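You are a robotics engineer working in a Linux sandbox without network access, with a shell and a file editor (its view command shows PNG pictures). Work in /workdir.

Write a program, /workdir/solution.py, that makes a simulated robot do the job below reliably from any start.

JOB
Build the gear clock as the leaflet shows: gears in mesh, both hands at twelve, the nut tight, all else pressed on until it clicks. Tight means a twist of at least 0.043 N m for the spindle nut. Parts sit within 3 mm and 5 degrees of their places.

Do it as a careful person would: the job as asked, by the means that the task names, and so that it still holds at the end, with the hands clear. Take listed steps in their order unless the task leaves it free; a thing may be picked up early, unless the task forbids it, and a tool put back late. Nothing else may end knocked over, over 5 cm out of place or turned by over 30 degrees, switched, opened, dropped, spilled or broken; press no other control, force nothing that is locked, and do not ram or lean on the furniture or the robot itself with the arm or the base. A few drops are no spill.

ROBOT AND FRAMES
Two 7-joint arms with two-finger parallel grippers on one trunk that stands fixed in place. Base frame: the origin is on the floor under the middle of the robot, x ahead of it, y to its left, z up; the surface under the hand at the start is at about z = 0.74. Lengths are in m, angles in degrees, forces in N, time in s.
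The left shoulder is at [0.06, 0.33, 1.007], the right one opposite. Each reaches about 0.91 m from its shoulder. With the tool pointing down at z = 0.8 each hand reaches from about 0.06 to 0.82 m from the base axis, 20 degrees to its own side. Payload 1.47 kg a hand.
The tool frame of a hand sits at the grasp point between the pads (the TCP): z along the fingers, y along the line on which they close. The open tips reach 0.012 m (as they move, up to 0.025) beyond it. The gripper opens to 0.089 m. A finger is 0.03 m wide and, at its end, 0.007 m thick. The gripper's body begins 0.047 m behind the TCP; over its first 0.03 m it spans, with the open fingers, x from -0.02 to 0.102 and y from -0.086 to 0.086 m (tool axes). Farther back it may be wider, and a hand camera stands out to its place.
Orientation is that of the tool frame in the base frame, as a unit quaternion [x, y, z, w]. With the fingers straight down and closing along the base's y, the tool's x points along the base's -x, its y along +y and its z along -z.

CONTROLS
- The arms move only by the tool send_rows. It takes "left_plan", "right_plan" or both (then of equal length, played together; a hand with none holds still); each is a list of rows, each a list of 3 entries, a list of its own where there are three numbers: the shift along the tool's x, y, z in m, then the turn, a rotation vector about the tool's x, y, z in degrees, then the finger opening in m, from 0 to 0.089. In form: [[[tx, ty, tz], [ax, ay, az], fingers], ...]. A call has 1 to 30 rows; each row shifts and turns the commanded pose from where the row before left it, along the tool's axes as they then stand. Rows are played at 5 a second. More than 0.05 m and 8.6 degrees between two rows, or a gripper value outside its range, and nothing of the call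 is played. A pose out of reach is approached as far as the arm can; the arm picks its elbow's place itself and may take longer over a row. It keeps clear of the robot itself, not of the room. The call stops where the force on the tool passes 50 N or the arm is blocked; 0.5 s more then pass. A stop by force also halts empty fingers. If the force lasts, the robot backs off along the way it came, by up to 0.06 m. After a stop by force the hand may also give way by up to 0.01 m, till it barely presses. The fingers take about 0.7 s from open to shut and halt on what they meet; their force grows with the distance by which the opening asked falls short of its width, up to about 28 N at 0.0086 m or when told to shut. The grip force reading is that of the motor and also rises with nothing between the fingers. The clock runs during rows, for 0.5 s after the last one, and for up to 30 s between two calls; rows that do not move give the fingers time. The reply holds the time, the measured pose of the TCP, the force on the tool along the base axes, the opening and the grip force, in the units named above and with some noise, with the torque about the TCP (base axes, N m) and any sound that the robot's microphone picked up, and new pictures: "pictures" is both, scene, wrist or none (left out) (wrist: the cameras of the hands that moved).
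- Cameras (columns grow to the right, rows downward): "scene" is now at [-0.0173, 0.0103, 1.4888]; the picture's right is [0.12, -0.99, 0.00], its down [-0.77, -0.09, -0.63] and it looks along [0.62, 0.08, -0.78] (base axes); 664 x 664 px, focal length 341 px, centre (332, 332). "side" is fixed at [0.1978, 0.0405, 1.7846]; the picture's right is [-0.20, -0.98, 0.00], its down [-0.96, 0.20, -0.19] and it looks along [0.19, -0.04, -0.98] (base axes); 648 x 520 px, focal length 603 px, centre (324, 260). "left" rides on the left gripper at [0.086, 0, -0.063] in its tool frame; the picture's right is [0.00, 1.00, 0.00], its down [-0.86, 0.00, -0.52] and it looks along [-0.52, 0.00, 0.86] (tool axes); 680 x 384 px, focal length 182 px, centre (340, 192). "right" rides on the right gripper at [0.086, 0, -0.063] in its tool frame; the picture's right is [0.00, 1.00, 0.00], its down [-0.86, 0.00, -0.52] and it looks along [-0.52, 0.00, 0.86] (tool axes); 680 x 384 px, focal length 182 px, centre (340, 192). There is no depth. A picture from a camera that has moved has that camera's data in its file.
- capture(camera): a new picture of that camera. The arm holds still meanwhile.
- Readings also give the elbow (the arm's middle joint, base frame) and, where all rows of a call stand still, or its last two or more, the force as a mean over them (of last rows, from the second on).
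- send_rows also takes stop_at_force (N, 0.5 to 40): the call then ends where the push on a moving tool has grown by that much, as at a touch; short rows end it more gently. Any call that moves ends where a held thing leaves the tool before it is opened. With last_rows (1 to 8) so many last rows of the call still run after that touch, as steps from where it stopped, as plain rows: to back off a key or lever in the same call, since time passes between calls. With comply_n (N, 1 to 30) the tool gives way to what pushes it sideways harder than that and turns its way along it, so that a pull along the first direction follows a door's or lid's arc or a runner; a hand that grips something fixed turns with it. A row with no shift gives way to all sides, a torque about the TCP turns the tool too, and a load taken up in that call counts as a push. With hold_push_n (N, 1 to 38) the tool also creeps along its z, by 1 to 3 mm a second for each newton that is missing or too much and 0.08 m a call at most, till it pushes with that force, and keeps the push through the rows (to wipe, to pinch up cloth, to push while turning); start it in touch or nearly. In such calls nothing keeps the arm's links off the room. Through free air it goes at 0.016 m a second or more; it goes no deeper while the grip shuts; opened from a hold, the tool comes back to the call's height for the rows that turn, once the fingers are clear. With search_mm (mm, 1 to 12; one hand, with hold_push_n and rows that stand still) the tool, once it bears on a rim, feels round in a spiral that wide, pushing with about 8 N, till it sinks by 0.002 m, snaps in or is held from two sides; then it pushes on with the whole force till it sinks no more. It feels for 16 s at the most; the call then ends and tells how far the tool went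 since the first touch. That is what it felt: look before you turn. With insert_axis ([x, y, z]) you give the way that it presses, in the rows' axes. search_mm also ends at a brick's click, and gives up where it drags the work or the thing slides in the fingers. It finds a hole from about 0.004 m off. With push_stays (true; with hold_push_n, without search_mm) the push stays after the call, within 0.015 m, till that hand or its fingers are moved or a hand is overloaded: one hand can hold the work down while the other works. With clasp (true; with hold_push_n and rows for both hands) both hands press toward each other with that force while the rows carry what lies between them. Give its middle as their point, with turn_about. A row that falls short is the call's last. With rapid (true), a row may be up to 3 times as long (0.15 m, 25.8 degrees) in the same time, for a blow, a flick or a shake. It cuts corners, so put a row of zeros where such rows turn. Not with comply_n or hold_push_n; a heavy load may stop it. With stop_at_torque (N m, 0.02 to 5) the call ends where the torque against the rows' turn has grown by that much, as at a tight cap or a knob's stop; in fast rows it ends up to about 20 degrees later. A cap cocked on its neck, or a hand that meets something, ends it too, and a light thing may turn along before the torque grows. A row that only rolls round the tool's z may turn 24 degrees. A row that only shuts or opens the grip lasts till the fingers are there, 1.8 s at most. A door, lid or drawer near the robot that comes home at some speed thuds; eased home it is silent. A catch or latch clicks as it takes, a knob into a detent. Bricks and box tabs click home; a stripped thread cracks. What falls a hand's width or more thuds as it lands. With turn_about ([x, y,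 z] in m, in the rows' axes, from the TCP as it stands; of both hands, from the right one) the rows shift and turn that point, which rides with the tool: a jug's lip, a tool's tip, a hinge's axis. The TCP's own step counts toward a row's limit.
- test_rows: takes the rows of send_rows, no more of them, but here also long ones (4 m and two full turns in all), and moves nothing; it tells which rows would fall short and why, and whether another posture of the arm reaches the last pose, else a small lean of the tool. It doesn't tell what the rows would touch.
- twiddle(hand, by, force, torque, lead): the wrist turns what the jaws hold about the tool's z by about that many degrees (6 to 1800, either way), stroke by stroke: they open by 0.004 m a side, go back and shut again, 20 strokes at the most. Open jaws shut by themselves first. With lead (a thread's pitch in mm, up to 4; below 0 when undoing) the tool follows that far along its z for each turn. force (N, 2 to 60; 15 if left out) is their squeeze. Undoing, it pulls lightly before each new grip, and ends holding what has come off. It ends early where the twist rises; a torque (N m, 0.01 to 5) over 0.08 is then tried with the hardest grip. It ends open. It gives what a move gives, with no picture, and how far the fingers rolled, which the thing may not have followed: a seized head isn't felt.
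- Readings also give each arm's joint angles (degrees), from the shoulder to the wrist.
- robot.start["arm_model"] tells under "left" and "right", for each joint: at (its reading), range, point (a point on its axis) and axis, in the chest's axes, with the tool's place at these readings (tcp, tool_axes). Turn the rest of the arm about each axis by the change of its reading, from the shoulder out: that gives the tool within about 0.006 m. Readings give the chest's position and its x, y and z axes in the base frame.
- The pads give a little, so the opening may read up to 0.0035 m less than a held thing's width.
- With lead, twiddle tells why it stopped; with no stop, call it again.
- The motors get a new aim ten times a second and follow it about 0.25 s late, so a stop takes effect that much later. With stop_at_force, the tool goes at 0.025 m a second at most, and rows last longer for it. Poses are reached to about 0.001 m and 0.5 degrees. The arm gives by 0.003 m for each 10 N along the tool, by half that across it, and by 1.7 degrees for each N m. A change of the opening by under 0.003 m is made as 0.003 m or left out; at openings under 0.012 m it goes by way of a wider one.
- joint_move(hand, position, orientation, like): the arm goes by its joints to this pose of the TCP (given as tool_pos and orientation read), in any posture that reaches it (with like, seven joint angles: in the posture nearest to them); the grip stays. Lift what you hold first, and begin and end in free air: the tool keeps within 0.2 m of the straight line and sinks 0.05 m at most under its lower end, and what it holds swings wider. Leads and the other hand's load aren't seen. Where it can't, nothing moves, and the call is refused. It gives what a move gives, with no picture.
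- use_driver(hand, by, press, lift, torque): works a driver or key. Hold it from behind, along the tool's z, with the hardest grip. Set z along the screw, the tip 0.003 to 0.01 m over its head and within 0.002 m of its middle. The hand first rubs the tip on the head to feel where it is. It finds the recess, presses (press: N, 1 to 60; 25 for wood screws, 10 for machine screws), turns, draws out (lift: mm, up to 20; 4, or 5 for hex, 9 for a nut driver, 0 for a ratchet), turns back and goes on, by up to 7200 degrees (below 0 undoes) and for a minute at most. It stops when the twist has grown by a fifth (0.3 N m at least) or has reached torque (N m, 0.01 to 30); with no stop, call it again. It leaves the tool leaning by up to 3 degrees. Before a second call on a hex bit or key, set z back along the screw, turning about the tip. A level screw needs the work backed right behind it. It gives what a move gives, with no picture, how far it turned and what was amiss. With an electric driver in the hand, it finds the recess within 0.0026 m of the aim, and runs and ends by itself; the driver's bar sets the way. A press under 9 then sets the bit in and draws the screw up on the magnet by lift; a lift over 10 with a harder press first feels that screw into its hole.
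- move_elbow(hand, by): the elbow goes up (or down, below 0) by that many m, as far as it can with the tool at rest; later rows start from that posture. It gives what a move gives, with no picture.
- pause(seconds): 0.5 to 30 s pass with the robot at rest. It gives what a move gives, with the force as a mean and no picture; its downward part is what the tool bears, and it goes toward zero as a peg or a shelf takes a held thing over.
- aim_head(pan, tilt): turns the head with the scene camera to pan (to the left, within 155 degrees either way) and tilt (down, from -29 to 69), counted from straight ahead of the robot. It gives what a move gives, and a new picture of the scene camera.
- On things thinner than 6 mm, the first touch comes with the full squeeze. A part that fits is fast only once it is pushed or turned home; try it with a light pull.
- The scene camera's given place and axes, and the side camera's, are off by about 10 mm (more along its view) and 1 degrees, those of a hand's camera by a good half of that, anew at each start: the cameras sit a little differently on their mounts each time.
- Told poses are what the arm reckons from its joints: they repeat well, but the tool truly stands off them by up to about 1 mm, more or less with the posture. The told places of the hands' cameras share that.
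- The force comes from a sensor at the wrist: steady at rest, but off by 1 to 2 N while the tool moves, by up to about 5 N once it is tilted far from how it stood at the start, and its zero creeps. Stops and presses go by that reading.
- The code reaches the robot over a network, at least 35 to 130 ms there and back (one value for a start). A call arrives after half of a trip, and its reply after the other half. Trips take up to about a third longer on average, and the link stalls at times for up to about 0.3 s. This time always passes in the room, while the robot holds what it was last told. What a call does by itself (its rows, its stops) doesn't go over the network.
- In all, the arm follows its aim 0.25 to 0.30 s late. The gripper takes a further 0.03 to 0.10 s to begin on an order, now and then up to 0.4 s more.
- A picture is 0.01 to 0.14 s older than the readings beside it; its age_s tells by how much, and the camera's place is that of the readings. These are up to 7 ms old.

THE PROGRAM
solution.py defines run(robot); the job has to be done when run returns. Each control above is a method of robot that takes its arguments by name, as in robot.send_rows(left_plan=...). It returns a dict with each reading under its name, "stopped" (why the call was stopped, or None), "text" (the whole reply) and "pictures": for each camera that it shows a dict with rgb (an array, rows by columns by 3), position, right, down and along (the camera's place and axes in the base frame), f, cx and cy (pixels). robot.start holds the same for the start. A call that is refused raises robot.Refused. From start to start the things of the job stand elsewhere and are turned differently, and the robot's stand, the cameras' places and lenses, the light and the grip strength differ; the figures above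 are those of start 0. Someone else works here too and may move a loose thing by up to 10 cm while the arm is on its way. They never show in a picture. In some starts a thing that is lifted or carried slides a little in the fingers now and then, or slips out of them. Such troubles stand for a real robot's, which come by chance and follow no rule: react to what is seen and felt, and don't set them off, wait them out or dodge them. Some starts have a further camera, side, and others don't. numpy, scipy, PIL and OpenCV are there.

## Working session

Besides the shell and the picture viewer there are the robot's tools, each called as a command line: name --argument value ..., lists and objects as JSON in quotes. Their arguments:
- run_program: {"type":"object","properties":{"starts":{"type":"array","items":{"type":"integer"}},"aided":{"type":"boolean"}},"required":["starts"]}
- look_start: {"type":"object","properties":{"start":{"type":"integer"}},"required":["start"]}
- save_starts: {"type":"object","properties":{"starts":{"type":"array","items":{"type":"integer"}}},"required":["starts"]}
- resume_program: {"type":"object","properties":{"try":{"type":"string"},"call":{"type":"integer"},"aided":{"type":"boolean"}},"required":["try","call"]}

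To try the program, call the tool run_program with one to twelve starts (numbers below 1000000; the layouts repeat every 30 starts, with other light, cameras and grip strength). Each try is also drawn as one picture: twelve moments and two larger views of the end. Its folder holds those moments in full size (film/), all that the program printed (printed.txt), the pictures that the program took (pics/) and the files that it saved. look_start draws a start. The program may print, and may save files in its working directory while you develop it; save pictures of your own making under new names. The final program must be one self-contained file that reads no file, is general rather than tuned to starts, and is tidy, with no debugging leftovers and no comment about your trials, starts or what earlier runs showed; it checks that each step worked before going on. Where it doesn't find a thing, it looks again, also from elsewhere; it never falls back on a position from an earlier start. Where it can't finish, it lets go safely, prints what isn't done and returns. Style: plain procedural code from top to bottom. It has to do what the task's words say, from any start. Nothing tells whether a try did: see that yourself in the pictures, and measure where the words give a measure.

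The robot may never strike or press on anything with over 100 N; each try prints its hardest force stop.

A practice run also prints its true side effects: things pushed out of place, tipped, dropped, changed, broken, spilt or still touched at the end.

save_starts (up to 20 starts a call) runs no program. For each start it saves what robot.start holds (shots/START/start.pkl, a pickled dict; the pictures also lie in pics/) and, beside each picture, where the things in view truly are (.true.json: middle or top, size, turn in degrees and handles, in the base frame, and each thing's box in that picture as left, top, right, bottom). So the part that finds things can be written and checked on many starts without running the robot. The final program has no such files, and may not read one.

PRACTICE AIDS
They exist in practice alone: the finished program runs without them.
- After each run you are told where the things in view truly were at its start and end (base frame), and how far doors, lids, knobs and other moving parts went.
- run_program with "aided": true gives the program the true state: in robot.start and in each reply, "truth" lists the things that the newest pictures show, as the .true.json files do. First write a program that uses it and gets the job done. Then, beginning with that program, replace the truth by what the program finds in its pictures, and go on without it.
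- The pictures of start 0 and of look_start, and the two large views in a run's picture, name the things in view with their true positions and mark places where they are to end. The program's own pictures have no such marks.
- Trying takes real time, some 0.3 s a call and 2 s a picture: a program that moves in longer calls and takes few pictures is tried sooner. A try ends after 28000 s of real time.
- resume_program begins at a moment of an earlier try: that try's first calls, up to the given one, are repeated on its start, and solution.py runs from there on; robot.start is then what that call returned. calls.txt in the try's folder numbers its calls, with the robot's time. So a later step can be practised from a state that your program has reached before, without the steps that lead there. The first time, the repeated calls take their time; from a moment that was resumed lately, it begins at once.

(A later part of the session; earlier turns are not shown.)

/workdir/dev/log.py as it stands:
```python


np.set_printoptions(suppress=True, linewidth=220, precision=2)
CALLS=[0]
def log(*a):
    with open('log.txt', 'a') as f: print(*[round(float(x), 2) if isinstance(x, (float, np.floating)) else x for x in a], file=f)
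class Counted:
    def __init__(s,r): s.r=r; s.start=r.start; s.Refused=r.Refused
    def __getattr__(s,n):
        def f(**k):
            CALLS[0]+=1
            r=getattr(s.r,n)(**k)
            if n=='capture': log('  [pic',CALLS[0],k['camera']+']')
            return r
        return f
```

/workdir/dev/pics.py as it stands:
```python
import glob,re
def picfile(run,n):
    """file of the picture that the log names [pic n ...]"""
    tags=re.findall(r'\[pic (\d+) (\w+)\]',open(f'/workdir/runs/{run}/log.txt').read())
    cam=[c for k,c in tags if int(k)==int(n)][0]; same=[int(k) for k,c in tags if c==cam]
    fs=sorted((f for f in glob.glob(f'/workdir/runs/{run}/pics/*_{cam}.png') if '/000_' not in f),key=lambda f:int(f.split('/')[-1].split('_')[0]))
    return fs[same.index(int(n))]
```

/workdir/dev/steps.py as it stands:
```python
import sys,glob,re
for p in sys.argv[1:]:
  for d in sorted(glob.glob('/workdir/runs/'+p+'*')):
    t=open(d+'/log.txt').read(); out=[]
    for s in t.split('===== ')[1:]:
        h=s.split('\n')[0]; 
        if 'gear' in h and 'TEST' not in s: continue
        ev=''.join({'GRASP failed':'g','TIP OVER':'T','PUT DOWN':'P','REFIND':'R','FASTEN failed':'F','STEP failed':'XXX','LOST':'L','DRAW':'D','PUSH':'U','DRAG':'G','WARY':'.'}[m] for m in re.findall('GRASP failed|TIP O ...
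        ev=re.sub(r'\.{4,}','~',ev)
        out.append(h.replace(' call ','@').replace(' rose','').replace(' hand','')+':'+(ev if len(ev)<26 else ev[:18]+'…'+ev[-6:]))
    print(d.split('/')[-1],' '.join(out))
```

run_program --starts '[0,2,3,6,9,13]'

```text
start 0: the program ran to its end; ended at 953 s after 621 calls; force stops 0; side effects: none; picture: runs/045_start0/film.png
truly, at the start (base frame, m): clock plaque middle [0.419, 0.086, 0.764], turned 174.0 degrees; brass gear middle [0.368, 0.277, 0.752], turned 22.0 degrees; silver gear middle [0.366, 0.357, 0.752], turned -13.0 degrees; copper gear middle [0.448, 0.359, 0.752], turned 8.0 degrees; black gear middle [0.45, 0.277, 0.752], turned -20.0 degrees; red axle cap middle [0.35, 0.427, 0.752], turned -90.0 degrees; red axle cap middle [0.396, 0.427, 0.752], turned -90.0 degrees; red axle cap middle [0.442, 0.427, 0.752], turned -90.0 degrees; red axle cap middle [0.488, 0.427, 0.752], turned -90.0 degrees; hour pearl middle [0.366, -0.136, 0.753], turned -97.0 degrees; hour pearl middle [0.36, -0.188, 0.753], turned -97.0 degrees; hour pearl middle [0.354, -0.239, 0.753], turned -97.0 degrees; hour pearl middle [0.348, -0.291, 0.753], turned -97.0 degrees; cream rose stud middle [0.413, -0.196, 0.756], turned -97.0 degrees; pink rose stud middle [0.4, -0.311, 0.756], turned -97.0 degrees; brown rose stud middle [0.42, -0.138, 0.756], turned -97.0 degrees
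truly, at the end (base frame, m): clock plaque middle [0.418, 0.087, 0.764], turned 174.0 degrees; brass gear middle [0.368, 0.277, 0.752], turned 22.0 degrees; silver gear middle [0.366, 0.357, 0.752], turned -13.0 degrees; copper gear middle [0.448, 0.359, 0.752], turned 8.0 degrees; black gear middle [0.45, 0.277, 0.752], turned -20.0 degrees; red axle cap middle [0.35, 0.427, 0.752], turned -90.0 degrees; red axle cap middle [0.396, 0.427, 0.752], turned -90.0 degrees; red axle cap middle [0.442, 0.427, 0.752], turned -90.0 degrees; red axle cap middle [0.488, 0.427, 0.752], turned -90.0 degrees; hour pearl middle [0.366, -0.136, 0.753], turned -97.0 degrees; hour pearl middle [0.36, -0.188, 0.753], turned -97.0 degrees; hour pearl middle [0.354, -0.239, 0.753], turned -97.0 degrees; hour pearl middle [0.348, -0.291, 0.753], turned -97.0 degrees; cream rose stud middle [0.413, -0.196, 0.756], turned -97.0 degrees; pink rose stud middle [0.4, -0.311, 0.756], turned -97.0 degrees; brown rose stud middle [0.42, -0.138, 0.756], turned -97.0 degrees
Not done: brass gear, silver gear, copper gear, black gear, cap, cap, cap, cap, pearl, pearl, pearl, pearl, hour hand, nut, cream rose, pink rose, brown rose, teal rose

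start 2: the program ran to its end; ended at 1186 s after 711 calls; force stops 0; side effects: none; picture: runs/045_start2/film.png
truly, at the start (base frame, m): clock plaque middle [0.483, 0.008, 0.764], turned -100.0 degrees; brass gear middle [0.418, 0.227, 0.752], turned 22.0 degrees; silver gear middle [0.416, 0.307, 0.752], turned -13.0 degrees; copper gear middle [0.498, 0.309, 0.752], turned 8.0 degrees; black gear middle [0.5, 0.227, 0.752], turned -20.0 degrees; red axle cap middle [0.4, 0.377, 0.752], turned -90.0 degrees; red axle cap middle [0.446, 0.377, 0.752], turned -90.0 degrees; red axle cap middle [0.492, 0.377, 0.752], turned -90.0 degrees; red axle cap middle [0.538, 0.377, 0.752], turned -90.0 degrees; hour pearl middle [0.402, -0.195, 0.753], turned -90.0 degrees; hour pearl middle [0.402, -0.247, 0.753], turned -90.0 degrees; hour pearl middle [0.402, -0.299, 0.753], turned -90.0 degrees; hour pearl middle [0.402, -0.351, 0.753], turned -90.0 degrees; cream rose stud middle [0.456, -0.249, 0.756], turned -90.0 degrees; pink rose stud middle [0.456, -0.365, 0.756], turned -90.0 degrees; brown rose stud middle [0.456, -0.191, 0.756], turned -90.0 degrees
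truly, at the end (base frame, m): clock plaque middle [0.482, 0.008, 0.764], turned -100.0 degrees; brass gear middle [0.418, 0.227, 0.752], turned 22.0 degrees; silver gear middle [0.416, 0.307, 0.752], turned -13.0 degrees; copper gear middle [0.498, 0.309, 0.752], turned 8.0 degrees; black gear middle [0.5, 0.227, 0.752], turned -20.0 degrees; red axle cap middle [0.4, 0.377, 0.752], turned -90.0 degrees; red axle cap middle [0.446, 0.377, 0.752], turned -90.0 degrees; red axle cap middle [0.492, 0.377, 0.752], turned -90.0 degrees; red axle cap middle [0.538, 0.377, 0.752], turned -90.0 degrees; hour pearl middle [0.402, -0.195, 0.753], turned -90.0 degrees; hour pearl middle [0.402, -0.247, 0.753], turned -90.0 degrees; hour pearl middle [0.402, -0.299, 0.753], turned -90.0 degrees; hour pearl middle [0.402, -0.351, 0.753], turned -90.0 degrees; cream rose stud middle [0.456, -0.249, 0.756], turned -90.0 degrees; pink rose stud middle [0.456, -0.365, 0.756], turned -90.0 degrees; brown rose stud middle [0.456, -0.191, 0.756], turned -90.0 degrees
Not done: brass gear, silver gear, copper gear, black gear, cap, cap, cap, cap, pearl, pearl, pearl, pearl, hour hand, nut, cream rose, pink rose, brown rose, teal rose

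start 3: the program ran to its end; ended at 1451 s after 926 calls; force stops 1, the hardest at 50 N; side effects: none; picture: runs/045_start3/film.png
truly, at the start (base frame, m): clock plaque middle [0.382, 0.001, 0.764], turned -158.0 degrees; brass gear middle [0.307, 0.233, 0.752], turned 19.0 degrees; silver gear middle [0.31, 0.313, 0.752], turned -16.0 degrees; copper gear middle [0.392, 0.311, 0.752], turned 5.0 degrees; black gear middle [0.389, 0.229, 0.752], turned -23.0 degrees; red axle cap middle [0.297, 0.384, 0.752], turned -93.0 degrees; red axle cap middle [0.343, 0.382, 0.752], turned -93.0 degrees; red axle cap middle [0.389, 0.379, 0.752], turned -93.0 degrees; red axle cap middle [0.435, 0.377, 0.752], turned -93.0 degrees; hour pearl middle [0.302, -0.195, 0.753], turned -90.0 degrees; hour pearl middle [0.302, -0.247, 0.753], turned -90.0 degrees; hour pearl middle [0.302, -0.299, 0.753], turned -90.0 degrees; hour pearl middle [0.302, -0.351, 0.753], turned -90.0 degrees; cream rose stud middle [0.356, -0.249, 0.756], turned -90.0 degrees; pink rose stud middle [0.356, -0.365, 0.756], turned -90.0 degrees; brown rose stud middle [0.356, -0.191, 0.756], turned -90.0 degrees
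truly, at the end (base frame, m): clock plaque middle [0.381, 0.002, 0.764], turned -158.0 degrees; brass gear middle [0.307, 0.233, 0.752], turned 19.0 degrees; silver gear middle [0.31, 0.313, 0.752], turned -16.0 degrees; copper gear middle [0.392, 0.311, 0.752], turned 5.0 degrees; black gear middle [0.389, 0.229, 0.752], turned -23.0 degrees; red axle cap middle [0.297, 0.384, 0.752], turned -93.0 degrees; red axle cap middle [0.343, 0.382, 0.752], turned -93.0 degrees; red axle cap middle [0.389, 0.379, 0.752], turned -93.0 degrees; red axle cap middle [0.435, 0.377, 0.752], turned -93.0 degrees; hour pearl middle [0.302, -0.195, 0.753], turned -90.0 degrees; hour pearl middle [0.302, -0.247, 0.753], turned -90.0 degrees; hour pearl middle [0.302, -0.299, 0.753], turned -90.0 degrees; hour pearl middle [0.302, -0.351, 0.753], turned -90.0 degrees; cream rose stud middle [0.356, -0.249, 0.756], turned -90.0 degrees; pink rose stud middle [0.356, -0.365, 0.756], turned -90.0 degrees; brown rose stud middle [0.356, -0.191, 0.756], turned -90.0 degrees
Not done: brass gear, silver gear, copper gear, black gear, cap, cap, cap, cap, pearl, pearl, pearl, pearl, minute hand, nut, cream rose, pink rose, brown rose, teal rose

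start 6: the program ran to its end; ended at 1890 s after 1241 calls; force stops 0; side effects: none; picture: runs/045_start6/film.png
truly, at the start (base frame, m): clock plaque middle [0.49, 0.005, 0.764], turned -81.0 degrees; brass gear middle [0.418, 0.227, 0.752], turned 22.0 degrees; silver gear middle [0.416, 0.307, 0.752], turned -13.0 degrees; copper gear middle [0.498, 0.309, 0.752], turned 8.0 degrees; black gear middle [0.5, 0.227, 0.752], turned -20.0 degrees; red axle cap middle [0.4, 0.377, 0.752], turned -90.0 degrees; red axle cap middle [0.446, 0.377, 0.752], turned -90.0 degrees; red axle cap middle [0.492, 0.377, 0.752], turned -90.0 degrees; red axle cap middle [0.538, 0.377, 0.752], turned -90.0 degrees; hour pearl middle [0.402, -0.195, 0.753], turned -90.0 degrees; hour pearl middle [0.402, -0.247, 0.753], turned -90.0 degrees; hour pearl middle [0.402, -0.299, 0.753], turned -90.0 degrees; hour pearl middle [0.402, -0.351, 0.753], turned -90.0 degrees; cream rose stud middle [0.456, -0.249, 0.756], turned -90.0 degrees; pink rose stud middle [0.456, -0.365, 0.756], turned -90.0 degrees; brown rose stud middle [0.456, -0.191, 0.756], turned -90.0 degrees
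truly, at the end (base frame, m): clock plaque middle [0.491, 0.005, 0.764], turned -81.0 degrees; brass gear middle [0.418, 0.227, 0.752], turned 22.0 degrees; silver gear middle [0.416, 0.307, 0.752], turned -13.0 degrees; copper gear middle [0.498, 0.309, 0.752], turned 8.0 degrees; black gear middle [0.5, 0.227, 0.752], turned -20.0 degrees; red axle cap middle [0.4, 0.377, 0.752], turned -90.0 degrees; red axle cap middle [0.446, 0.377, 0.752], turned -90.0 degrees; red axle cap middle [0.492, 0.377, 0.752], turned -90.0 degrees; red axle cap middle [0.538, 0.377, 0.752], turned -90.0 degrees; hour pearl middle [0.402, -0.195, 0.753], turned -90.0 degrees; hour pearl middle [0.402, -0.247, 0.753], turned -90.0 degrees; hour pearl middle [0.402, -0.299, 0.753], turned -90.0 degrees; hour pearl middle [0.402, -0.351, 0.753], turned -90.0 degrees; cream rose stud middle [0.456, -0.249, 0.756], turned -90.0 degrees; pink rose stud middle [0.456, -0.365, 0.756], turned -90.0 degrees; brown rose stud middle [0.456, -0.191, 0.756], turned -90.0 degrees
Not done: brass gear, silver gear, copper gear, black gear, cap, cap, cap, cap, pearl, pearl, pearl, pearl, minute hand, nut, cream rose, pink rose, brown rose, teal rose

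start 9: the program ran to its end; ended at 506 s after 311 calls; force stops 0; side effects: none; picture: runs/045_start9/film.png
truly, at the start (base frame, m): clock plaque middle [0.469, -0.045, 0.764], turned 157.0 degrees; brass gear middle [0.426, 0.187, 0.752], turned 16.0 degrees; silver gear middle [0.432, 0.267, 0.752], turned -19.0 degrees; copper gear middle [0.513, 0.261, 0.752], turned 2.0 degrees; black gear middle [0.507, 0.179, 0.752], turned -26.0 degrees; red axle cap middle [0.422, 0.338, 0.752], turned -96.0 degrees; red axle cap middle [0.468, 0.334, 0.752], turned -96.0 degrees; red axle cap middle [0.514, 0.329, 0.752], turned -96.0 degrees; red axle cap middle [0.56, 0.325, 0.752], turned -96.0 degrees; hour pearl middle [0.4, -0.242, 0.753], turned -88.0 degrees; hour pearl middle [0.401, -0.294, 0.753], turned -88.0 degrees; hour pearl middle [0.403, -0.346, 0.753], turned -88.0 degrees; hour pearl middle [0.404, -0.398, 0.753], turned -88.0 degrees; cream rose stud middle [0.455, -0.294, 0.756], turned -88.0 degrees; pink rose stud middle [0.458, -0.41, 0.756], turned -88.0 degrees; brown rose stud middle [0.453, -0.236, 0.756], turned -88.0 degrees
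truly, at the end (base frame, m): clock plaque middle [0.469, -0.044, 0.764], turned 157.0 degrees; brass gear middle [0.426, 0.187, 0.752], turned 16.0 degrees; silver gear middle [0.432, 0.267, 0.752], turned -19.0 degrees; copper gear middle [0.513, 0.261, 0.752], turned 2.0 degrees; black gear middle [0.507, 0.179, 0.752], turned -26.0 degrees; red axle cap middle [0.422, 0.338, 0.752], turned -96.0 degrees; red axle cap middle [0.468, 0.334, 0.752], turned -96.0 degrees; red axle cap middle [0.514, 0.329, 0.752], turned -96.0 degrees; red axle cap middle [0.56, 0.325, 0.752], turned -96.0 degrees; hour pearl middle [0.4, -0.242, 0.753], turned -88.0 degrees; hour pearl middle [0.401, -0.294, 0.753], turned -88.0 degrees; hour pearl middle [0.403, -0.346, 0.753], turned -88.0 degrees; hour pearl middle [0.404, -0.398, 0.753], turned -88.0 degrees; cream rose stud middle [0.455, -0.294, 0.756], turned -88.0 degrees; pink rose stud middle [0.458, -0.41, 0.756], turned -88.0 degrees; brown rose stud middle [0.453, -0.236, 0.756], turned -88.0 degrees
Not done: brass gear, silver gear, copper gear, black gear, cap, cap, cap, cap, pearl, pearl, pearl, pearl, nut, cream rose, pink rose, brown rose, teal rose

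start 13: the program ran to its end; ended at 2745 s after 1678 calls; force stops 0; side effects: none; picture: runs/045_start13/film.png
truly, at the start (base frame, m): clock plaque middle [0.601, -0.024, 0.764], turned -88.0 degrees; brass gear middle [0.518, 0.177, 0.752], turned 22.0 degrees; silver gear middle [0.516, 0.257, 0.752], turned -13.0 degrees; copper gear middle [0.598, 0.259, 0.752], turned 8.0 degrees; black gear middle [0.6, 0.177, 0.752], turned -20.0 degrees; red axle cap middle [0.5, 0.327, 0.752], turned -90.0 degrees; red axle cap middle [0.546, 0.327, 0.752], turned -90.0 degrees; red axle cap middle [0.592, 0.327, 0.752], turned -90.0 degrees; red axle cap middle [0.638, 0.327, 0.752], turned -90.0 degrees; hour pearl middle [0.525, -0.234, 0.753], turned -99.0 degrees; hour pearl middle [0.517, -0.286, 0.753], turned -99.0 degrees; hour pearl middle [0.508, -0.337, 0.753], turned -99.0 degrees; hour pearl middle [0.499, -0.388, 0.753], turned -99.0 degrees; cream rose stud middle [0.569, -0.296, 0.756], turned -99.0 degrees; pink rose stud middle [0.55, -0.411, 0.756], turned -99.0 degrees; brown rose stud middle [0.579, -0.239, 0.756], turned -99.0 degrees
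truly, at the end (base frame, m): clock plaque middle [0.599, -0.023, 0.764], turned -87.0 degrees; brass gear middle [0.518, 0.177, 0.752], turned 22.0 degrees; silver gear middle [0.516, 0.257, 0.752], turned -13.0 degrees; copper gear middle [0.598, 0.259, 0.752], turned 8.0 degrees; black gear middle [0.6, 0.177, 0.752], turned -20.0 degrees; red axle cap middle [0.5, 0.327, 0.752], turned -90.0 degrees; red axle cap middle [0.546, 0.327, 0.752], turned -90.0 degrees; red axle cap middle [0.592, 0.327, 0.752], turned -90.0 degrees; red axle cap middle [0.638, 0.327, 0.752], turned -90.0 degrees; hour pearl middle [0.525, -0.234, 0.753], turned -99.0 degrees; hour pearl middle [0.517, -0.286, 0.753], turned -99.0 degrees; hour pearl middle [0.508, -0.337, 0.753], turned -99.0 degrees; hour pearl middle [0.499, -0.388, 0.753], turned -99.0 degrees; cream rose stud middle [0.569, -0.296, 0.756], turned -99.0 degrees; pink rose stud middle [0.628, -0.425, 0.756], turned -99.0 degrees; brown rose stud middle [0.579, -0.239, 0.756], turned -99.0 degrees
Not done: brass gear, silver gear, copper gear, black gear, cap, cap, cap, cap, pearl, pearl, pearl, pearl, hour hand, minute hand, nut, cream rose, pink rose, brown rose, teal rose
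```

```bash
cd /workdir; python3 dev/steps.py 045; cat dev/drop_pics.py
```

```text
045_start0 hour@48:L~XXXR minute@189:L.LgF~F
045_start13 hour@49:LgggGgggGgggGgggGg…F~XXXR minute@476:LgggGgF~gggG~gggG~…gF~XXX
045_start2 hour@48:gLggL~g~XXXR minute@538:LPFgP
045_start3 hour@48:LPL~gggggg~ggP minute@489:FgPLgggGgF~XXXR
045_start6 hour@48:LPL minute@162:L~g~g~g~g~g~g~XXXR
045_start9 hour@49:LLP minute@179:FLg
"""drop_pics.py RUN:CALL ...: the first pictures after the drop in that step, and the last identify picture"""
import sys,re,cv2,numpy as np
from pics import picfile
ims=[]
for spec in sys.argv[1:]:
    run,c=spec.split(':'); t=open(f'/workdir/runs/{run}/log.txt').read()
    s=[x for x in t.split('===== ')[1:] if x.split('\n')[0].endswith(' '+c)][0]
    s=s[s.find('LOST') if 'LOST' in s else 0:]; n=re.findall(r'\[pic (\d+)',s)[0]
    im=cv2.resize(cv2.imread(picfile(run,n))[0:300,110:570],None,fx=1,fy=1); cv2.putText(im,f'{run[9:]}:{c} {s and n}',(4,16),0,.6,(0,0,255),2); ims.append(im)
while len(ims)%4: ims.append(ims[0]*0)
cv2.imwrite('/workdir/dev/a.png',np.vstack([np.hstack(ims[i:i+4]) for i in range(0,len(ims),4)]))
```

```bash
cd /workdir; ls; ls dev | head -100; wc -l src/*.py; cat build.py
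```

```text
build.py
dev
pics
runs
shots
solution.py
src
start0
a.png
b.png
b1.py
b2.py
b3.py
b4.py
b5.py
b6.py
b7.py
b_pearl.py
b_rose.py
ba.npy
ba.py
ba_view.py
base.py
brief.sh
chk.py
core.py
crop.py
data.py
drop_pics.py
drops.py
e1.py
e2.py
e3.py
e4.py
e5.py
e6.py
e7.py
e70.py
e71.py
e72.py
e8.py
ed.py
elb.py
ends.py
fitgeo.py
fitgeo2.py
good_037.py
good_040.py
held.py
lab.pkl
lab.py
leaf.py
leaf0.png
leaf1.png
leaf2.png
leaf3.png
leaf4.png
leaf5.png
leaf6.png
leaf7.png
leaf8.png
log.py
m0.png
m12.png
m18.png
m24.png
m6.png
mont.py
mot.py
odd.sh
p1.py
p2.py
p3.py
p4.py
p5.py
pecks.py
pics.py
pink.py
res.py
rosey.py
s.png
slides.py
src037
src040
step.sh
steps.py
sum.py
t1.py
t10.py
t11.py
t12.py
t2.py
t20.py
t21.py
t22.py
t3.py
t30.py
t31.py
t32.py
t33.py
t34.py
t35.py
t36.py
t37.py
t38.py
t39.py
t4.py
t40.py
  131 src/10_head.py
  101 src/15_parts.py
  154 src/20_pictures.py
   62 src/30_plaque.py
  221 src/40_find.py
  154 src/50_motion.py
  136 src/60_ready.py
  133 src/65_search.py
  265 src/70_fetch.py
  407 src/80_fit.py
 1764 total
import sys,glob
fs=sorted(glob.glob('/workdir/src/*.py'))
final='final' in sys.argv
t=''
for f in fs:
    t+=open(f).read()
    if f.endswith('10_head.py') and not final: t+=open('/workdir/dev/log.py').read()
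if final: t=''.join(l for l in t.splitlines(True) if not l.rstrip().endswith('#dev'))
else:
    t+='\n\n_run=run\ndef run(robot):\n    import traceback\n    try: _run(Counted(robot))\n    except Exception: log(traceback.format_exc()); raise\n'
    for a in sys.argv[1:]: t+=open(a).read()
open('/workdir/solution.py','w').write(t); compile(t,'s','exec'); print(len(t.splitlines()),'lines')
```

```bash
cd /workdir; cat src/10_head.py src/15_parts.py src/20_pictures.py src/30_plaque.py
```

```text
"""Builds the gear clock. Lengths are in mm and angles in degrees; a pose is x, y, z and the turn about the vertical."""
from itertools import product
from types import SimpleNamespace

import cv2
import numpy as np
from scipy.optimize import least_squares
from scipy.spatial.transform import Rotation

UP = np.array([0.0, 0.0, 1.0])
DOWN = np.diag([-1.0, 1.0, -1.0])
STILL = np.zeros(3)
TIP = 25.7  # how far the fingertips stand beyond the TCP when they hold a part
GRIP_SHIFT = 0.6  # how far to the side of the TCP the squeezing fingers hold a part
TRAVEL = 75  # height of the TCP over the plaque at which a held part clears everything
REACH = 690  # horizontal distance from its shoulder up to which a hand works well
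SIDE_ROOM = 500  # how far to either side of the work's centre a hand stays clear of walls
EDGE = 10.5  # how far from the fingers' middle a part is held that is to stand out at their edge


# Geometry

def spin(degrees):
    """Rotation matrices about the vertical."""
    c, s = np.cos(np.radians(degrees)), np.sin(np.radians(degrees))
    o = np.zeros_like(c)
    return np.stack([c, -s, o, s, c, o, o, o, o + 1], -1).reshape(np.shape(c) + (3, 3))


def turned(rotvec):
    return Rotation.from_rotvec(rotvec, degrees=True).as_matrix()


def turn_of(matrix):
    return Rotation.from_matrix(matrix).as_rotvec(degrees=True)


def unit(v):
    return v / (np.linalg.norm(v, axis=-1, keepdims=True) + 1e-12)


def bearing(v):
    return np.degrees(np.arctan2(v[1], v[0]))


def wrapped(angle, period=360):
    return (angle + period / 2) % period - period / 2


def apart(a, b):
    """The horizontal distance between points."""
    return np.linalg.norm(np.asarray(a)[..., :2] - np.asarray(b)[..., :2], axis=-1)


def with_height(point, height):
    return np.r_[point[:2], height]


def placed(points, pose):
    """Points of a thing in the base frame."""
    return points @ np.swapaxes(spin(pose[..., 3]), -1, -2) + pose[..., None, :3]


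def on_plaque(plaque, spot, height=0.0):
    return plaque[:3] + spin(plaque[3]) @ [spot[0], spot[1], height]


def spot_of(plaque, points):
    """Where points lie on the plaque, along its length and across it."""
    return ((points[..., :3] - plaque[:3]) @ spin(plaque[3]))[..., :2]


# Outlines of the things

def wall(points, normals, profile):
    """Outline of an upright wall: per point its outward normal and a rib of (inset, height) steps."""
    profile = np.array(list(profile) + [profile[-1]] * (6 - len(profile)), float)
    out = np.c_[unit(np.array(normals, float)), np.zeros(len(points))]
    foot = np.c_[points, np.zeros(len(points))]
    ribs = foot[:, None] - out[:, None] * profile[:, :1] + UP * profile[:, 1:]
    return np.concatenate([out[:, None], ribs], 1)


def ring(radius, profile, count, centre=(0, 0)):
    out = spin(np.arange(count) * 360 / count)[:, :2, 0]
    return wall(np.add(centre, radius * out), out, profile)


def edge(start, end, profile, count):
    """A straight wall whose outside lies to the right of the way from start to end."""
    way = np.subtract(end, start)
    points = start + way * (np.arange(count)[:, None] + 0.5) / count
    return wall(points, [[way[1], -way[0]]] * count, profile)


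def mirrored(corners, profile, counts):
    """Walls along a chain of corners and along its mirror image in the x axis."""
    walls = []
    for (ax, ay), (bx, by), count in zip(corners, corners[1:], counts):
        walls += [edge((bx, by), (ax, ay), profile, count), edge((ax, -ay), (bx, -by), profile, count)]
    return np.concatenate(walls)


def circles(radii, height):
    return np.concatenate([ring(radius, [(0, height)], 16)[:, 1] for radius in radii])


def dome(height, depth, radius):
    angles = np.radians([0, 20, 40, 60, 80])
    return [(0, 0)] + list(zip(radius * (1 - np.cos(angles)), height - depth + depth * np.sin(angles)))


def gear_outline(teeth):
    pitch = 1.5 * teeth
    tooth = mirrored([(pitch - 3, 1.9), (pitch - 0.5, 1.9), (pitch + 2.5, 0.65)], [(0, 0), (0, 3.5)], [1, 2])
    tip = edge((pitch + 2.5, -0.6), (pitch + 2.5, 0.6), [(0, 0), (0, 3.5)], 1)
    rim = [np.concatenate([tooth, tip]) @ spin(360 * k / teeth).T for k in range(teeth)]
    return np.concatenate(rim + [ring(7.7, [(0, 12.7)], 24), ring(3.1, [(0, 12.7)], 16)])


FLAT = [(0, 0)]
WARM = np.array([1, -0.5, -0.5])
BOARD = np.array([125, 85])
DIAL = (-58, 4)
AXLES = [(42, 38), (80.6, 23.95), (77.3, -14), (42.95, -26.55)]
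PLAQUE = np.concatenate(
    [ring(59.35, [(0, 0), (0, 2.3)], 120, DIAL)] + [ring(8, [(0, 0), (0, 1.1)], 24, axle) for axle in AXLES]
    + [edge((-108, 80.45), (108, 80.45), FLAT, 70), edge((108, -80.45), (-108, -80.45), FLAT, 70),
       edge((120.55, 68), (120.55, -68), FLAT, 44), edge((-120.55, -68), (-120.55, 68), FLAT, 44)])
BARE_SPOTS = [(54, -58), (55, 64), (-103, -64), (-103, 68)]
HUB_TOP = np.concatenate([ring(7.7, FLAT, 24), ring(3.1, FLAT, 16)])


def face_of(width, height, shares=(0.15, 0.25, 0.35)):
    """The points of a part that show its tone."""
    return circles(width * np.array(shares), height)


def make_part(fit, outline, least, tone, period, width, height, radius, tips, ledge=0.0):
    """least: likeness that it must reach in a picture; period: turn after which it looks the same;
    width: finger gap on it; tips: fingertips over its foot in a grip; ledge: height of what lies under them."""
    return SimpleNamespace(fit=fit, outline=outline, least=least, tone=np.array(tone), period=period, width=width,
                           height=height, radius=radius, tips=tips, ledge=ledge, fallen=[], lean=0, petals=False,
                           face=face_of(width, 0.7 * height))


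def fallen_as(part, **changes):
    """A part in another posture; its lean is the tilt that tips it onto its next face."""
    return SimpleNamespace(**{**vars(part), "tips": 2, **changes})


def lying(part, side):
    """Outline of a round piece of a part that lies with its foot toward +x. side: its heights and radii."""
    side = np.array([(part.height / 2 - height, radius) for height, radius in reversed(side)])
    corners = np.r_[[(side[0, 0], 0)], side, [(side[-1, 0], 0)]]
    counts = np.ceil(apart(corners[1:], corners[:-1]) * 6 / part.radius).astype(int)
    outline = mirrored(corners, [(inset * part.radius, 0) for inset in (0.4, 0.1, 0, 0, 0.1, 0.4)], counts)
    bulge = np.sqrt(np.clip(np.interp(outline[:, 1:, 0], *side.T) ** 2 - outline[:, 1:, 1] ** 2, 0, None))
    outline[:, 1:, 2] = part.radius + bulge * np.repeat([-1, 1], 3)
    return outline


def may_fall(part, *pieces):
    """Adds how a round part looks when it stands on its head and when it lies."""
    top = part.height
    on_head = np.concatenate([ring(pieces[0][0][1], [(0, top / 2), (0, top)], 40), ring(2.6, [(0, top)], 20)])
    part.fallen = [fallen_as(part, outline=on_head, lean=72, face=face_of(part.width, top, (0.32, 0.36, 0.4))),
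                   fallen_as(part, outline=np.concatenate([lying(part, side) for side in pieces]), lean=62, period=180,
                             height=2 * part.radius, face=face_of(part.width, 1.4 * part.radius))]
    return part


def gear(teeth, tone):
    return make_part("mesh", gear_outline(teeth), 0.24, tone, 360 / teeth, 15.7, 12.7, 1.5 * teeth + 2.5, 6, 3.7)


def knob(fit, radius, profile, width, tone):
    part = make_part(fit, ring(radius, profile, 48), 0.33, tone, 0, width, profile[-1][1], radius, 2.5)
    return may_fall(part, [(height, radius - inset) for inset, height in profile])


def clock_hand(radius, bore, corners, counts):
    hub = np.concatenate([ring(radius, [(0, 0), (0, 8.8)], 40), ring(bore, [(0, 8.8)], 16)])
    blade = mirrored(corners, [(0, 0), (0, 1.2)], counts)
    part = make_part("click", np.concatenate([hub, blade]), 0.32, (-0.05, 0.2, -1.8), 360, 2 * radius, 9, radius, 2.8)
    part.blade = blade
    return part


def rose(tone):
    body = ring(13.1, [(0, 0), (0, 8.5), (-1.2, 11), (-1.2, 13)], 60)
    outline = np.concatenate([body, ring(1.2, [(0, 18.3)], 8), ring(5, [(0, 19.5)], 12)])
    part = make_part("click", outline, 0.2, tone, 0, 29, 21, 14.5, 6.5)
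    part.petals = True
    return may_fall(part, [(0, 13.1), (8.3, 13.1)], [(11.5, 14), (15, 11), (19, 6)])


# Tones are logarithms of red to green, blue to green and green, relative to the dial's colour.
PARTS = {
    "brass gear": gear(16, (0.15, -0.45, -0.35)),
    "silver gear": gear(11, (-0.06, 0.16, -0.25)),
    "copper gear": gear(14, (0.46, -0.25, -0.88)),
    "black gear": gear(10, (-0.05, 0.17, -1.2)),
    "cap": knob("click", 6.4, dome(12.2, 3.9, 6.4), 12.9, (0.66, 0.16, -1.15)),
    "pearl": knob("click", 6.05, dome(14.1, 5.9, 6.05), 11.7, (0.03, 0.08, -0.3)),
    "hour hand": clock_hand(8.45, 4.3, [(9, 1.25), (16, 1.25), (20, 5), (29, 0)], [4, 4, 7]),
    "minute hand": clock_hand(6.95, 3.25, [(8, 1.25), (26, 1.25), (30, 3), (39, 0)], [10, 3, 6]),
    "nut": knob("screw", 6.9, dome(14.4, 6.9, 6.9), 13.7, (0.2, -0.45, -0.55)),
    "cream rose": rose((0.06, -0.02, -0.58)),
    "pink rose": rose((0.39, 0.15, -0.95)),
    "brown rose": rose((0.38, -0.14, -1.45)),
    "teal rose": rose((-0.47, 0.11, -0.88)),
}
TRAY_DEPTH, TABLE_DEPTH, DIAL_HEIGHT = 12.7, 18.7, 2.3


def make_step(name, spot, pin, home):
    """spot: place on the plaque; pin: height of the pin there; home: height of the part's foot when it is home."""
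    return SimpleNamespace(name=name, part=PARTS[name], spot=np.array(spot), pin=pin, home=home,
                           mate=None, yaw=None, done=False)


def leaflet_steps():
    steps = [make_step(name + " gear", axle, 20.3, 1.2)
             for name, axle in zip(("brass", "silver", "copper", "black"), AXLES)]
    for before, step in zip(steps, steps[1:]):
        step.mate = before
    steps += [make_step("cap", axle, 20.3, 14.7) for axle in AXLES]
    steps += [make_step("pearl", DIAL + 47 * spin(angle)[:2, 0], 7.8, 2.3) for angle in (90, 0, -90, 180)]
    steps += [make_step(name, DIAL, 30, home) for name, home in (("hour hand", 4), ("minute hand", 13.3), ("nut", 23))]
    roses = ("cream", (-1, 64)), ("pink", (102, 56.3)), ("brown", (102, -55.8)), ("teal", (6, -61))
    return steps + [make_step(name + " rose", spot, 5.5, 0) for name, spot in roses]


# Pictures

def make_view(picture, mount=np.zeros(6)):
    u, _, v = np.linalg.svd(np.array([picture["right"], picture["down"], picture["along"]]).T)
    rgb = cv2.GaussianBlur(picture["rgb"].astype(np.float32), (0, 0), 0.5)
    view = dict(told_eye=1000 * np.array(picture["position"]), told_axes=u @ v, f=picture["f"],
                centre=np.array([picture["cx"], picture["cy"]]) - 0.5, rgb=rgb, edges=edge_field(rgb),
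                shown=np.pad(np.ones(np.subtract(rgb.shape[:2], 8), np.float32), 4))
    return mounted(view, mount)


def mounted(view, mount):
    """The view with its camera shifted and turned on its mount."""
    axes = view["told_axes"]
    return dict(view, eye=view["told_eye"] + axes @ mount[:3], axes=axes @ turned(mount[3:]))


def tilted(view, centre, tilt):
    """The view in the frame of a thing that is tilted about a centre, by angles about x and y."""
    back = turned([*tilt, 0]).T
    return dict(view, eye=centre + back @ (view["eye"] - centre), axes=back @ view["axes"])


def project(view, points):
    local = (points - view["eye"]) @ view["axes"]
    return local[..., :2] / np.maximum(local[..., 2:], 1e-3) * view["f"] + view["centre"]


def in_picture(view, pixels):
    return sample(view["shown"], pixels) > 0.5


def brightened(view):
    """The view with its shadows lifted."""
    rgb = 24 * np.sqrt(view["rgb"] + 4)
    return dict(view, rgb=rgb, edges=edge_field(rgb))


def tip_length(gap):
    """How far the fingertips stand beyond the TCP at an opening."""
    return np.interp(gap, [0, 10, 30, 40, 60, 89], [24.3, TIP, TIP, 24.2, 20.9, 11.7])


def hide_fingers(view, tool, axes, gap):
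    """Marks what the fingers cover as not shown."""
    tip = tip_length(gap) + 1
    for side in (-1, 1):
        for thickness, end in ((9, tip), (16, tip - 14)):
            corners = np.array([[x, side * (gap / 2 + y), z]
                                for x in (-16, 16) for y in (-0.3, thickness) for z in (end, -45)])
            hull = cv2.convexHull(np.round(8 * project(view, tool + corners @ axes.T)).astype(np.int32))
            cv2.fillConvexPoly(view["shown"], hull, 0, shift=3)
    return view


def sample(image, pixels):
    """Bilinear samples of an image at any array of pixel positions."""
    flat = np.clip(pixels, -9, 9999).astype(np.float32).reshape(-1, 2)
    padded = np.zeros((-(-len(flat) // 1024) * 1024, 2), np.float32)
    padded[:len(flat)] = flat
    values = cv2.remap(image, padded.reshape(-1, 1024, 2), None, cv2.INTER_LINEAR, borderMode=cv2.BORDER_REPLICATE)
    return values.reshape((-1,) + image.shape[2:])[:len(flat)].reshape(pixels.shape[:-1] + image.shape[2:])


def level_grid(centre, half, step):
    """A square of points at the height of its centre."""
    shifts = step * np.arange(-(half // step), half // step + 1)
    return centre[:3] + np.stack(np.meshgrid(shifts, shifts, [0], indexing="ij"), -1)[:, :, 0]


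def drawn(view, outline, poses):
    """Of each rib the point that the camera sees against the background, its pixel and the normal there."""
    out, ribs = outline[:, 0], outline[:, 1:]
    eye = (view["eye"] - poses[..., :3])[..., None, :] @ spin(poses[..., 3])
    sight = eye - ribs[:, 0]
    outward = (ribs * out[:, None]).sum(-1) * sight[..., 2:] - ribs[..., 2] * (out * sight).sum(-1, keepdims=True)
    points = ribs[np.arange(len(ribs)), outward.argmax(-1)]
    pixels = project(view, placed(points, poses))
    along = unit(project(view, placed(points + 0.1 * np.cross(UP, out), poses)) - pixels)
    return points, pixels, along[..., ::-1] * [-1, 1]


def find_edges(view, pixels, normals, reach, tint=None):
    """Offsets along the normals to the nearest clear edge, and which of them are clear."""
    steps = np.arange(-reach - 1, reach + 1.01, 0.25)
    colours = sample(view["rgb"], pixels[:, None] + steps[:, None] * normals[:, None])
    change = colours[:, :-4] - colours[:, 4:]
    strength = np.linalg.norm(change, axis=-1) if tint is None else change @ tint
    steps = steps[2:-2]
    best = (strength * np.exp(-0.5 * (steps / reach) ** 2))[:, 2:-2].argmax(1) + 2
    peak = strength[np.arange(len(best)), best]
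    weight = np.clip(strength - 0.6 * peak[:, None], 0, None) * (abs(steps - steps[best, None]) < 1.3)
    offsets = (weight * steps).sum(1) / (weight.sum(1) + 1e-9)
    return offsets, (peak > 8) & in_picture(view, pixels)


def fit_outline(scene, outline, start, spread, reaches, tint=None, prior=None, swell=0.001):
    """Fits parameters so that an outline lies on the edges in the pictures.

    scene(parameters) lists (view, pose) pairs; spread is the width of the prior for each parameter, and swell that
    for the pixels by which blur makes the thing look larger or smaller.
    Returns the parameters and, per pair, which outline points lie on an edge.
    """
    values, spread = np.r_[start, 0.0], np.r_[spread, swell]
    prior = values if prior is None else np.r_[prior, 0.0]
    for reach in reaches:
        matches = []
        for view, pose in scene(values[:-1]):
            points, pixels, normals = drawn(view, outline, pose)
            offsets, clear = find_edges(view, pixels, normals, reach, tint)
            matches.append((points, pixels + offsets[:, None] * normals, normals, clear))

        def misses(trial):
            return np.concatenate([((project(view, placed(points, pose)) - found) * normals).sum(1) + trial[-1]
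                                   for (view, pose), (points, found, normals, _) in zip(scene(trial[:-1]), matches)])

        clear = np.concatenate([match[3] for match in matches])
        scale = max(0.35, reach / 4)
        miss = misses(values)
        slope = np.stack([(misses(values + step) - miss) / 1e-3 for step in 1e-3 * np.eye(len(values))], 1)
        slope[~clear] = 0
        change = np.zeros(len(values))
        for _ in range(4):
            weight = 0.3 / (scale ** 2 + (miss + slope @ change) ** 2)
            change = -np.linalg.solve(slope.T @ (slope * weight[:, None]) + np.diag(spread ** -2),
                                      slope.T @ (weight * miss) + (values - prior) / spread ** 2)
        values = values + change
    return values[:-1], (clear & (abs(misses(values)) < 0.6)).reshape(len(matches), -1)


def edge_field(rgb):
    """Per pixel, the edge's direction as a doubled angle, with a length that nears 1 for strong edges."""
    gx, gy = cv2.Scharr(rgb, -1, 1, 0) / 23, cv2.Scharr(rgb, -1, 0, 1) / 23
    field = np.stack([(gx * gx - gy * gy).sum(-1), 2 * (gx * gy).sum(-1)], -1)
    strength = np.sqrt(np.linalg.norm(field, axis=-1, keepdims=True))
    return (unit(field) * strength / (strength + 12)).astype(np.float32)


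def edge_scores(view, outline, poses, blur=0.3):
    """For each pose, how well the outline lies on edges of its own direction."""
    field = cv2.GaussianBlur(view["edges"], (0, 0), blur)
    _, pixels, normals = drawn(view, outline, poses)
    x, y = normals[..., 0], normals[..., 1]
    found = sample(field, pixels)
    shown = in_picture(view, pixels)
    agreement = (found[..., 0] * (x * x - y * y) + found[..., 1] * 2 * x * y) * shown
    return agreement.sum(-1) / np.maximum(shown.sum(-1), 0.6 * len(outline))


def around(pose, reach, step, turns=(0,)):
    shifts = np.arange(-reach, reach + 1e-6, step)
    return pose + np.array([[x, y, 0, turn] for turn in turns for x in shifts for y in shifts])


# Seeing the plaque

def spot_plaque(view, centre, half):
    """The rough pose of a teal board with a pale dial near a point, or None."""
    grid = level_grid(centre, half + 160, 4)
    pixels = project(view, grid)
    colours = sample(view["rgb"], pixels)
    seen = in_picture(view, pixels)
    teal = np.log((colours[..., 1:].min(-1) + 15) / (colours[..., 0] + 15))
    warm, cold = np.percentile(teal[seen], [10, 99])
    teal = (np.clip((teal - 0.35 * warm - 0.65 * cold) / (0.15 * (cold - warm)), -1, 1) * seen).astype(np.float32)
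    best, pose = 0.9, None
    for yaw in range(0, 360, 4):
        local = level_grid(STILL, 160, 4) @ spin(yaw)
        beyond = (abs(local[..., :2]) - BOARD).max(-1)
        dial = apart(local, DIAL) < 59
        board, fringe = (beyond < 0) & ~dial, (beyond > 0) & (beyond < 16)
        pattern = board / board.sum() - dial / dial.sum() / 2 - fringe / fringe.sum() / 2
        scores = cv2.matchTemplate(teal, pattern.astype(np.float32), cv2.TM_CCORR)
        if scores.max() > best:
            row, column = np.unravel_index(scores.argmax(), scores.shape)
            best, pose = scores.max(), np.r_[grid[row + 40, column + 40], yaw]
    log("spot", best, pose)  #dev
    return pose


def fit_plaque(view, guess, spread, reaches, least):
    """The plaque's pose from its dial, washers and border, or None if too few of their points fit."""
    pose, fitting = fit_outline(lambda trial: [(view, trial)], PLAQUE, guess, spread, reaches, WARM)
    normals = PLAQUE[fitting[0], 0, :2]
    log("  plaque", pose, fitting[0, :120].sum(), fitting[0, 120:216].sum(), fitting[0, 216:].sum(), np.linalg.eigvalsh(normals.T @ normals)[0])  #dev
    return pose if len(normals) >= least and np.linalg.eigvalsh(normals.T @ normals)[0] > least / 4 else None


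def see_plaque(view, near, height_spread):
    """Finds the plaque afresh in a picture of a hand's camera."""
    pose = spot_plaque(view, near, 120)
    if pose is None:
        return None
    return fit_plaque(view, pose, [8, 8, height_spread, 4], [10, 8, 6, 4, 3, 2, 1.5, 1.5], 100)


def fit_mount(sightings, height):
    """The plaque's pose and the camera's error on its mount, from (view, pose as seen) pairs."""
    corners = np.array([[x, y, 0] for x in (-90, 0, 90) for y in (-60, 0, 60)])
    prior = np.r_[sightings[0][1][:2], height, sightings[0][1][3], np.zeros(6)]
    spread = np.array([30, 30, 0.01, 5, 6, 6, 6, 0.7, 0.7, 0.7])

    def scene(trial):
        return [(mounted(view, trial[4:]), trial[:4]) for view, _ in sightings]

    def misses(trial):
        gaps = [(placed(corners, pose) - view["eye"]) @ view["axes"] - (placed(corners, seen) - old["eye"]) @ old["axes"]
                for (view, pose), (old, seen) in zip(scene(trial), sightings)]
        return np.r_[np.ravel(gaps), (trial - prior) / spread]

    rough = least_squares(misses, prior, loss="soft_l1").x
    values, fitting = fit_outline(scene, PLAQUE, rough, spread, [4, 3, 2, 1.5, 1.5, 1.2], WARM, prior)
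    log("mount", rough, values, fitting.sum(1))  #dev
    return values[:4], values[4:], fitting.sum(1).min() > 100
```

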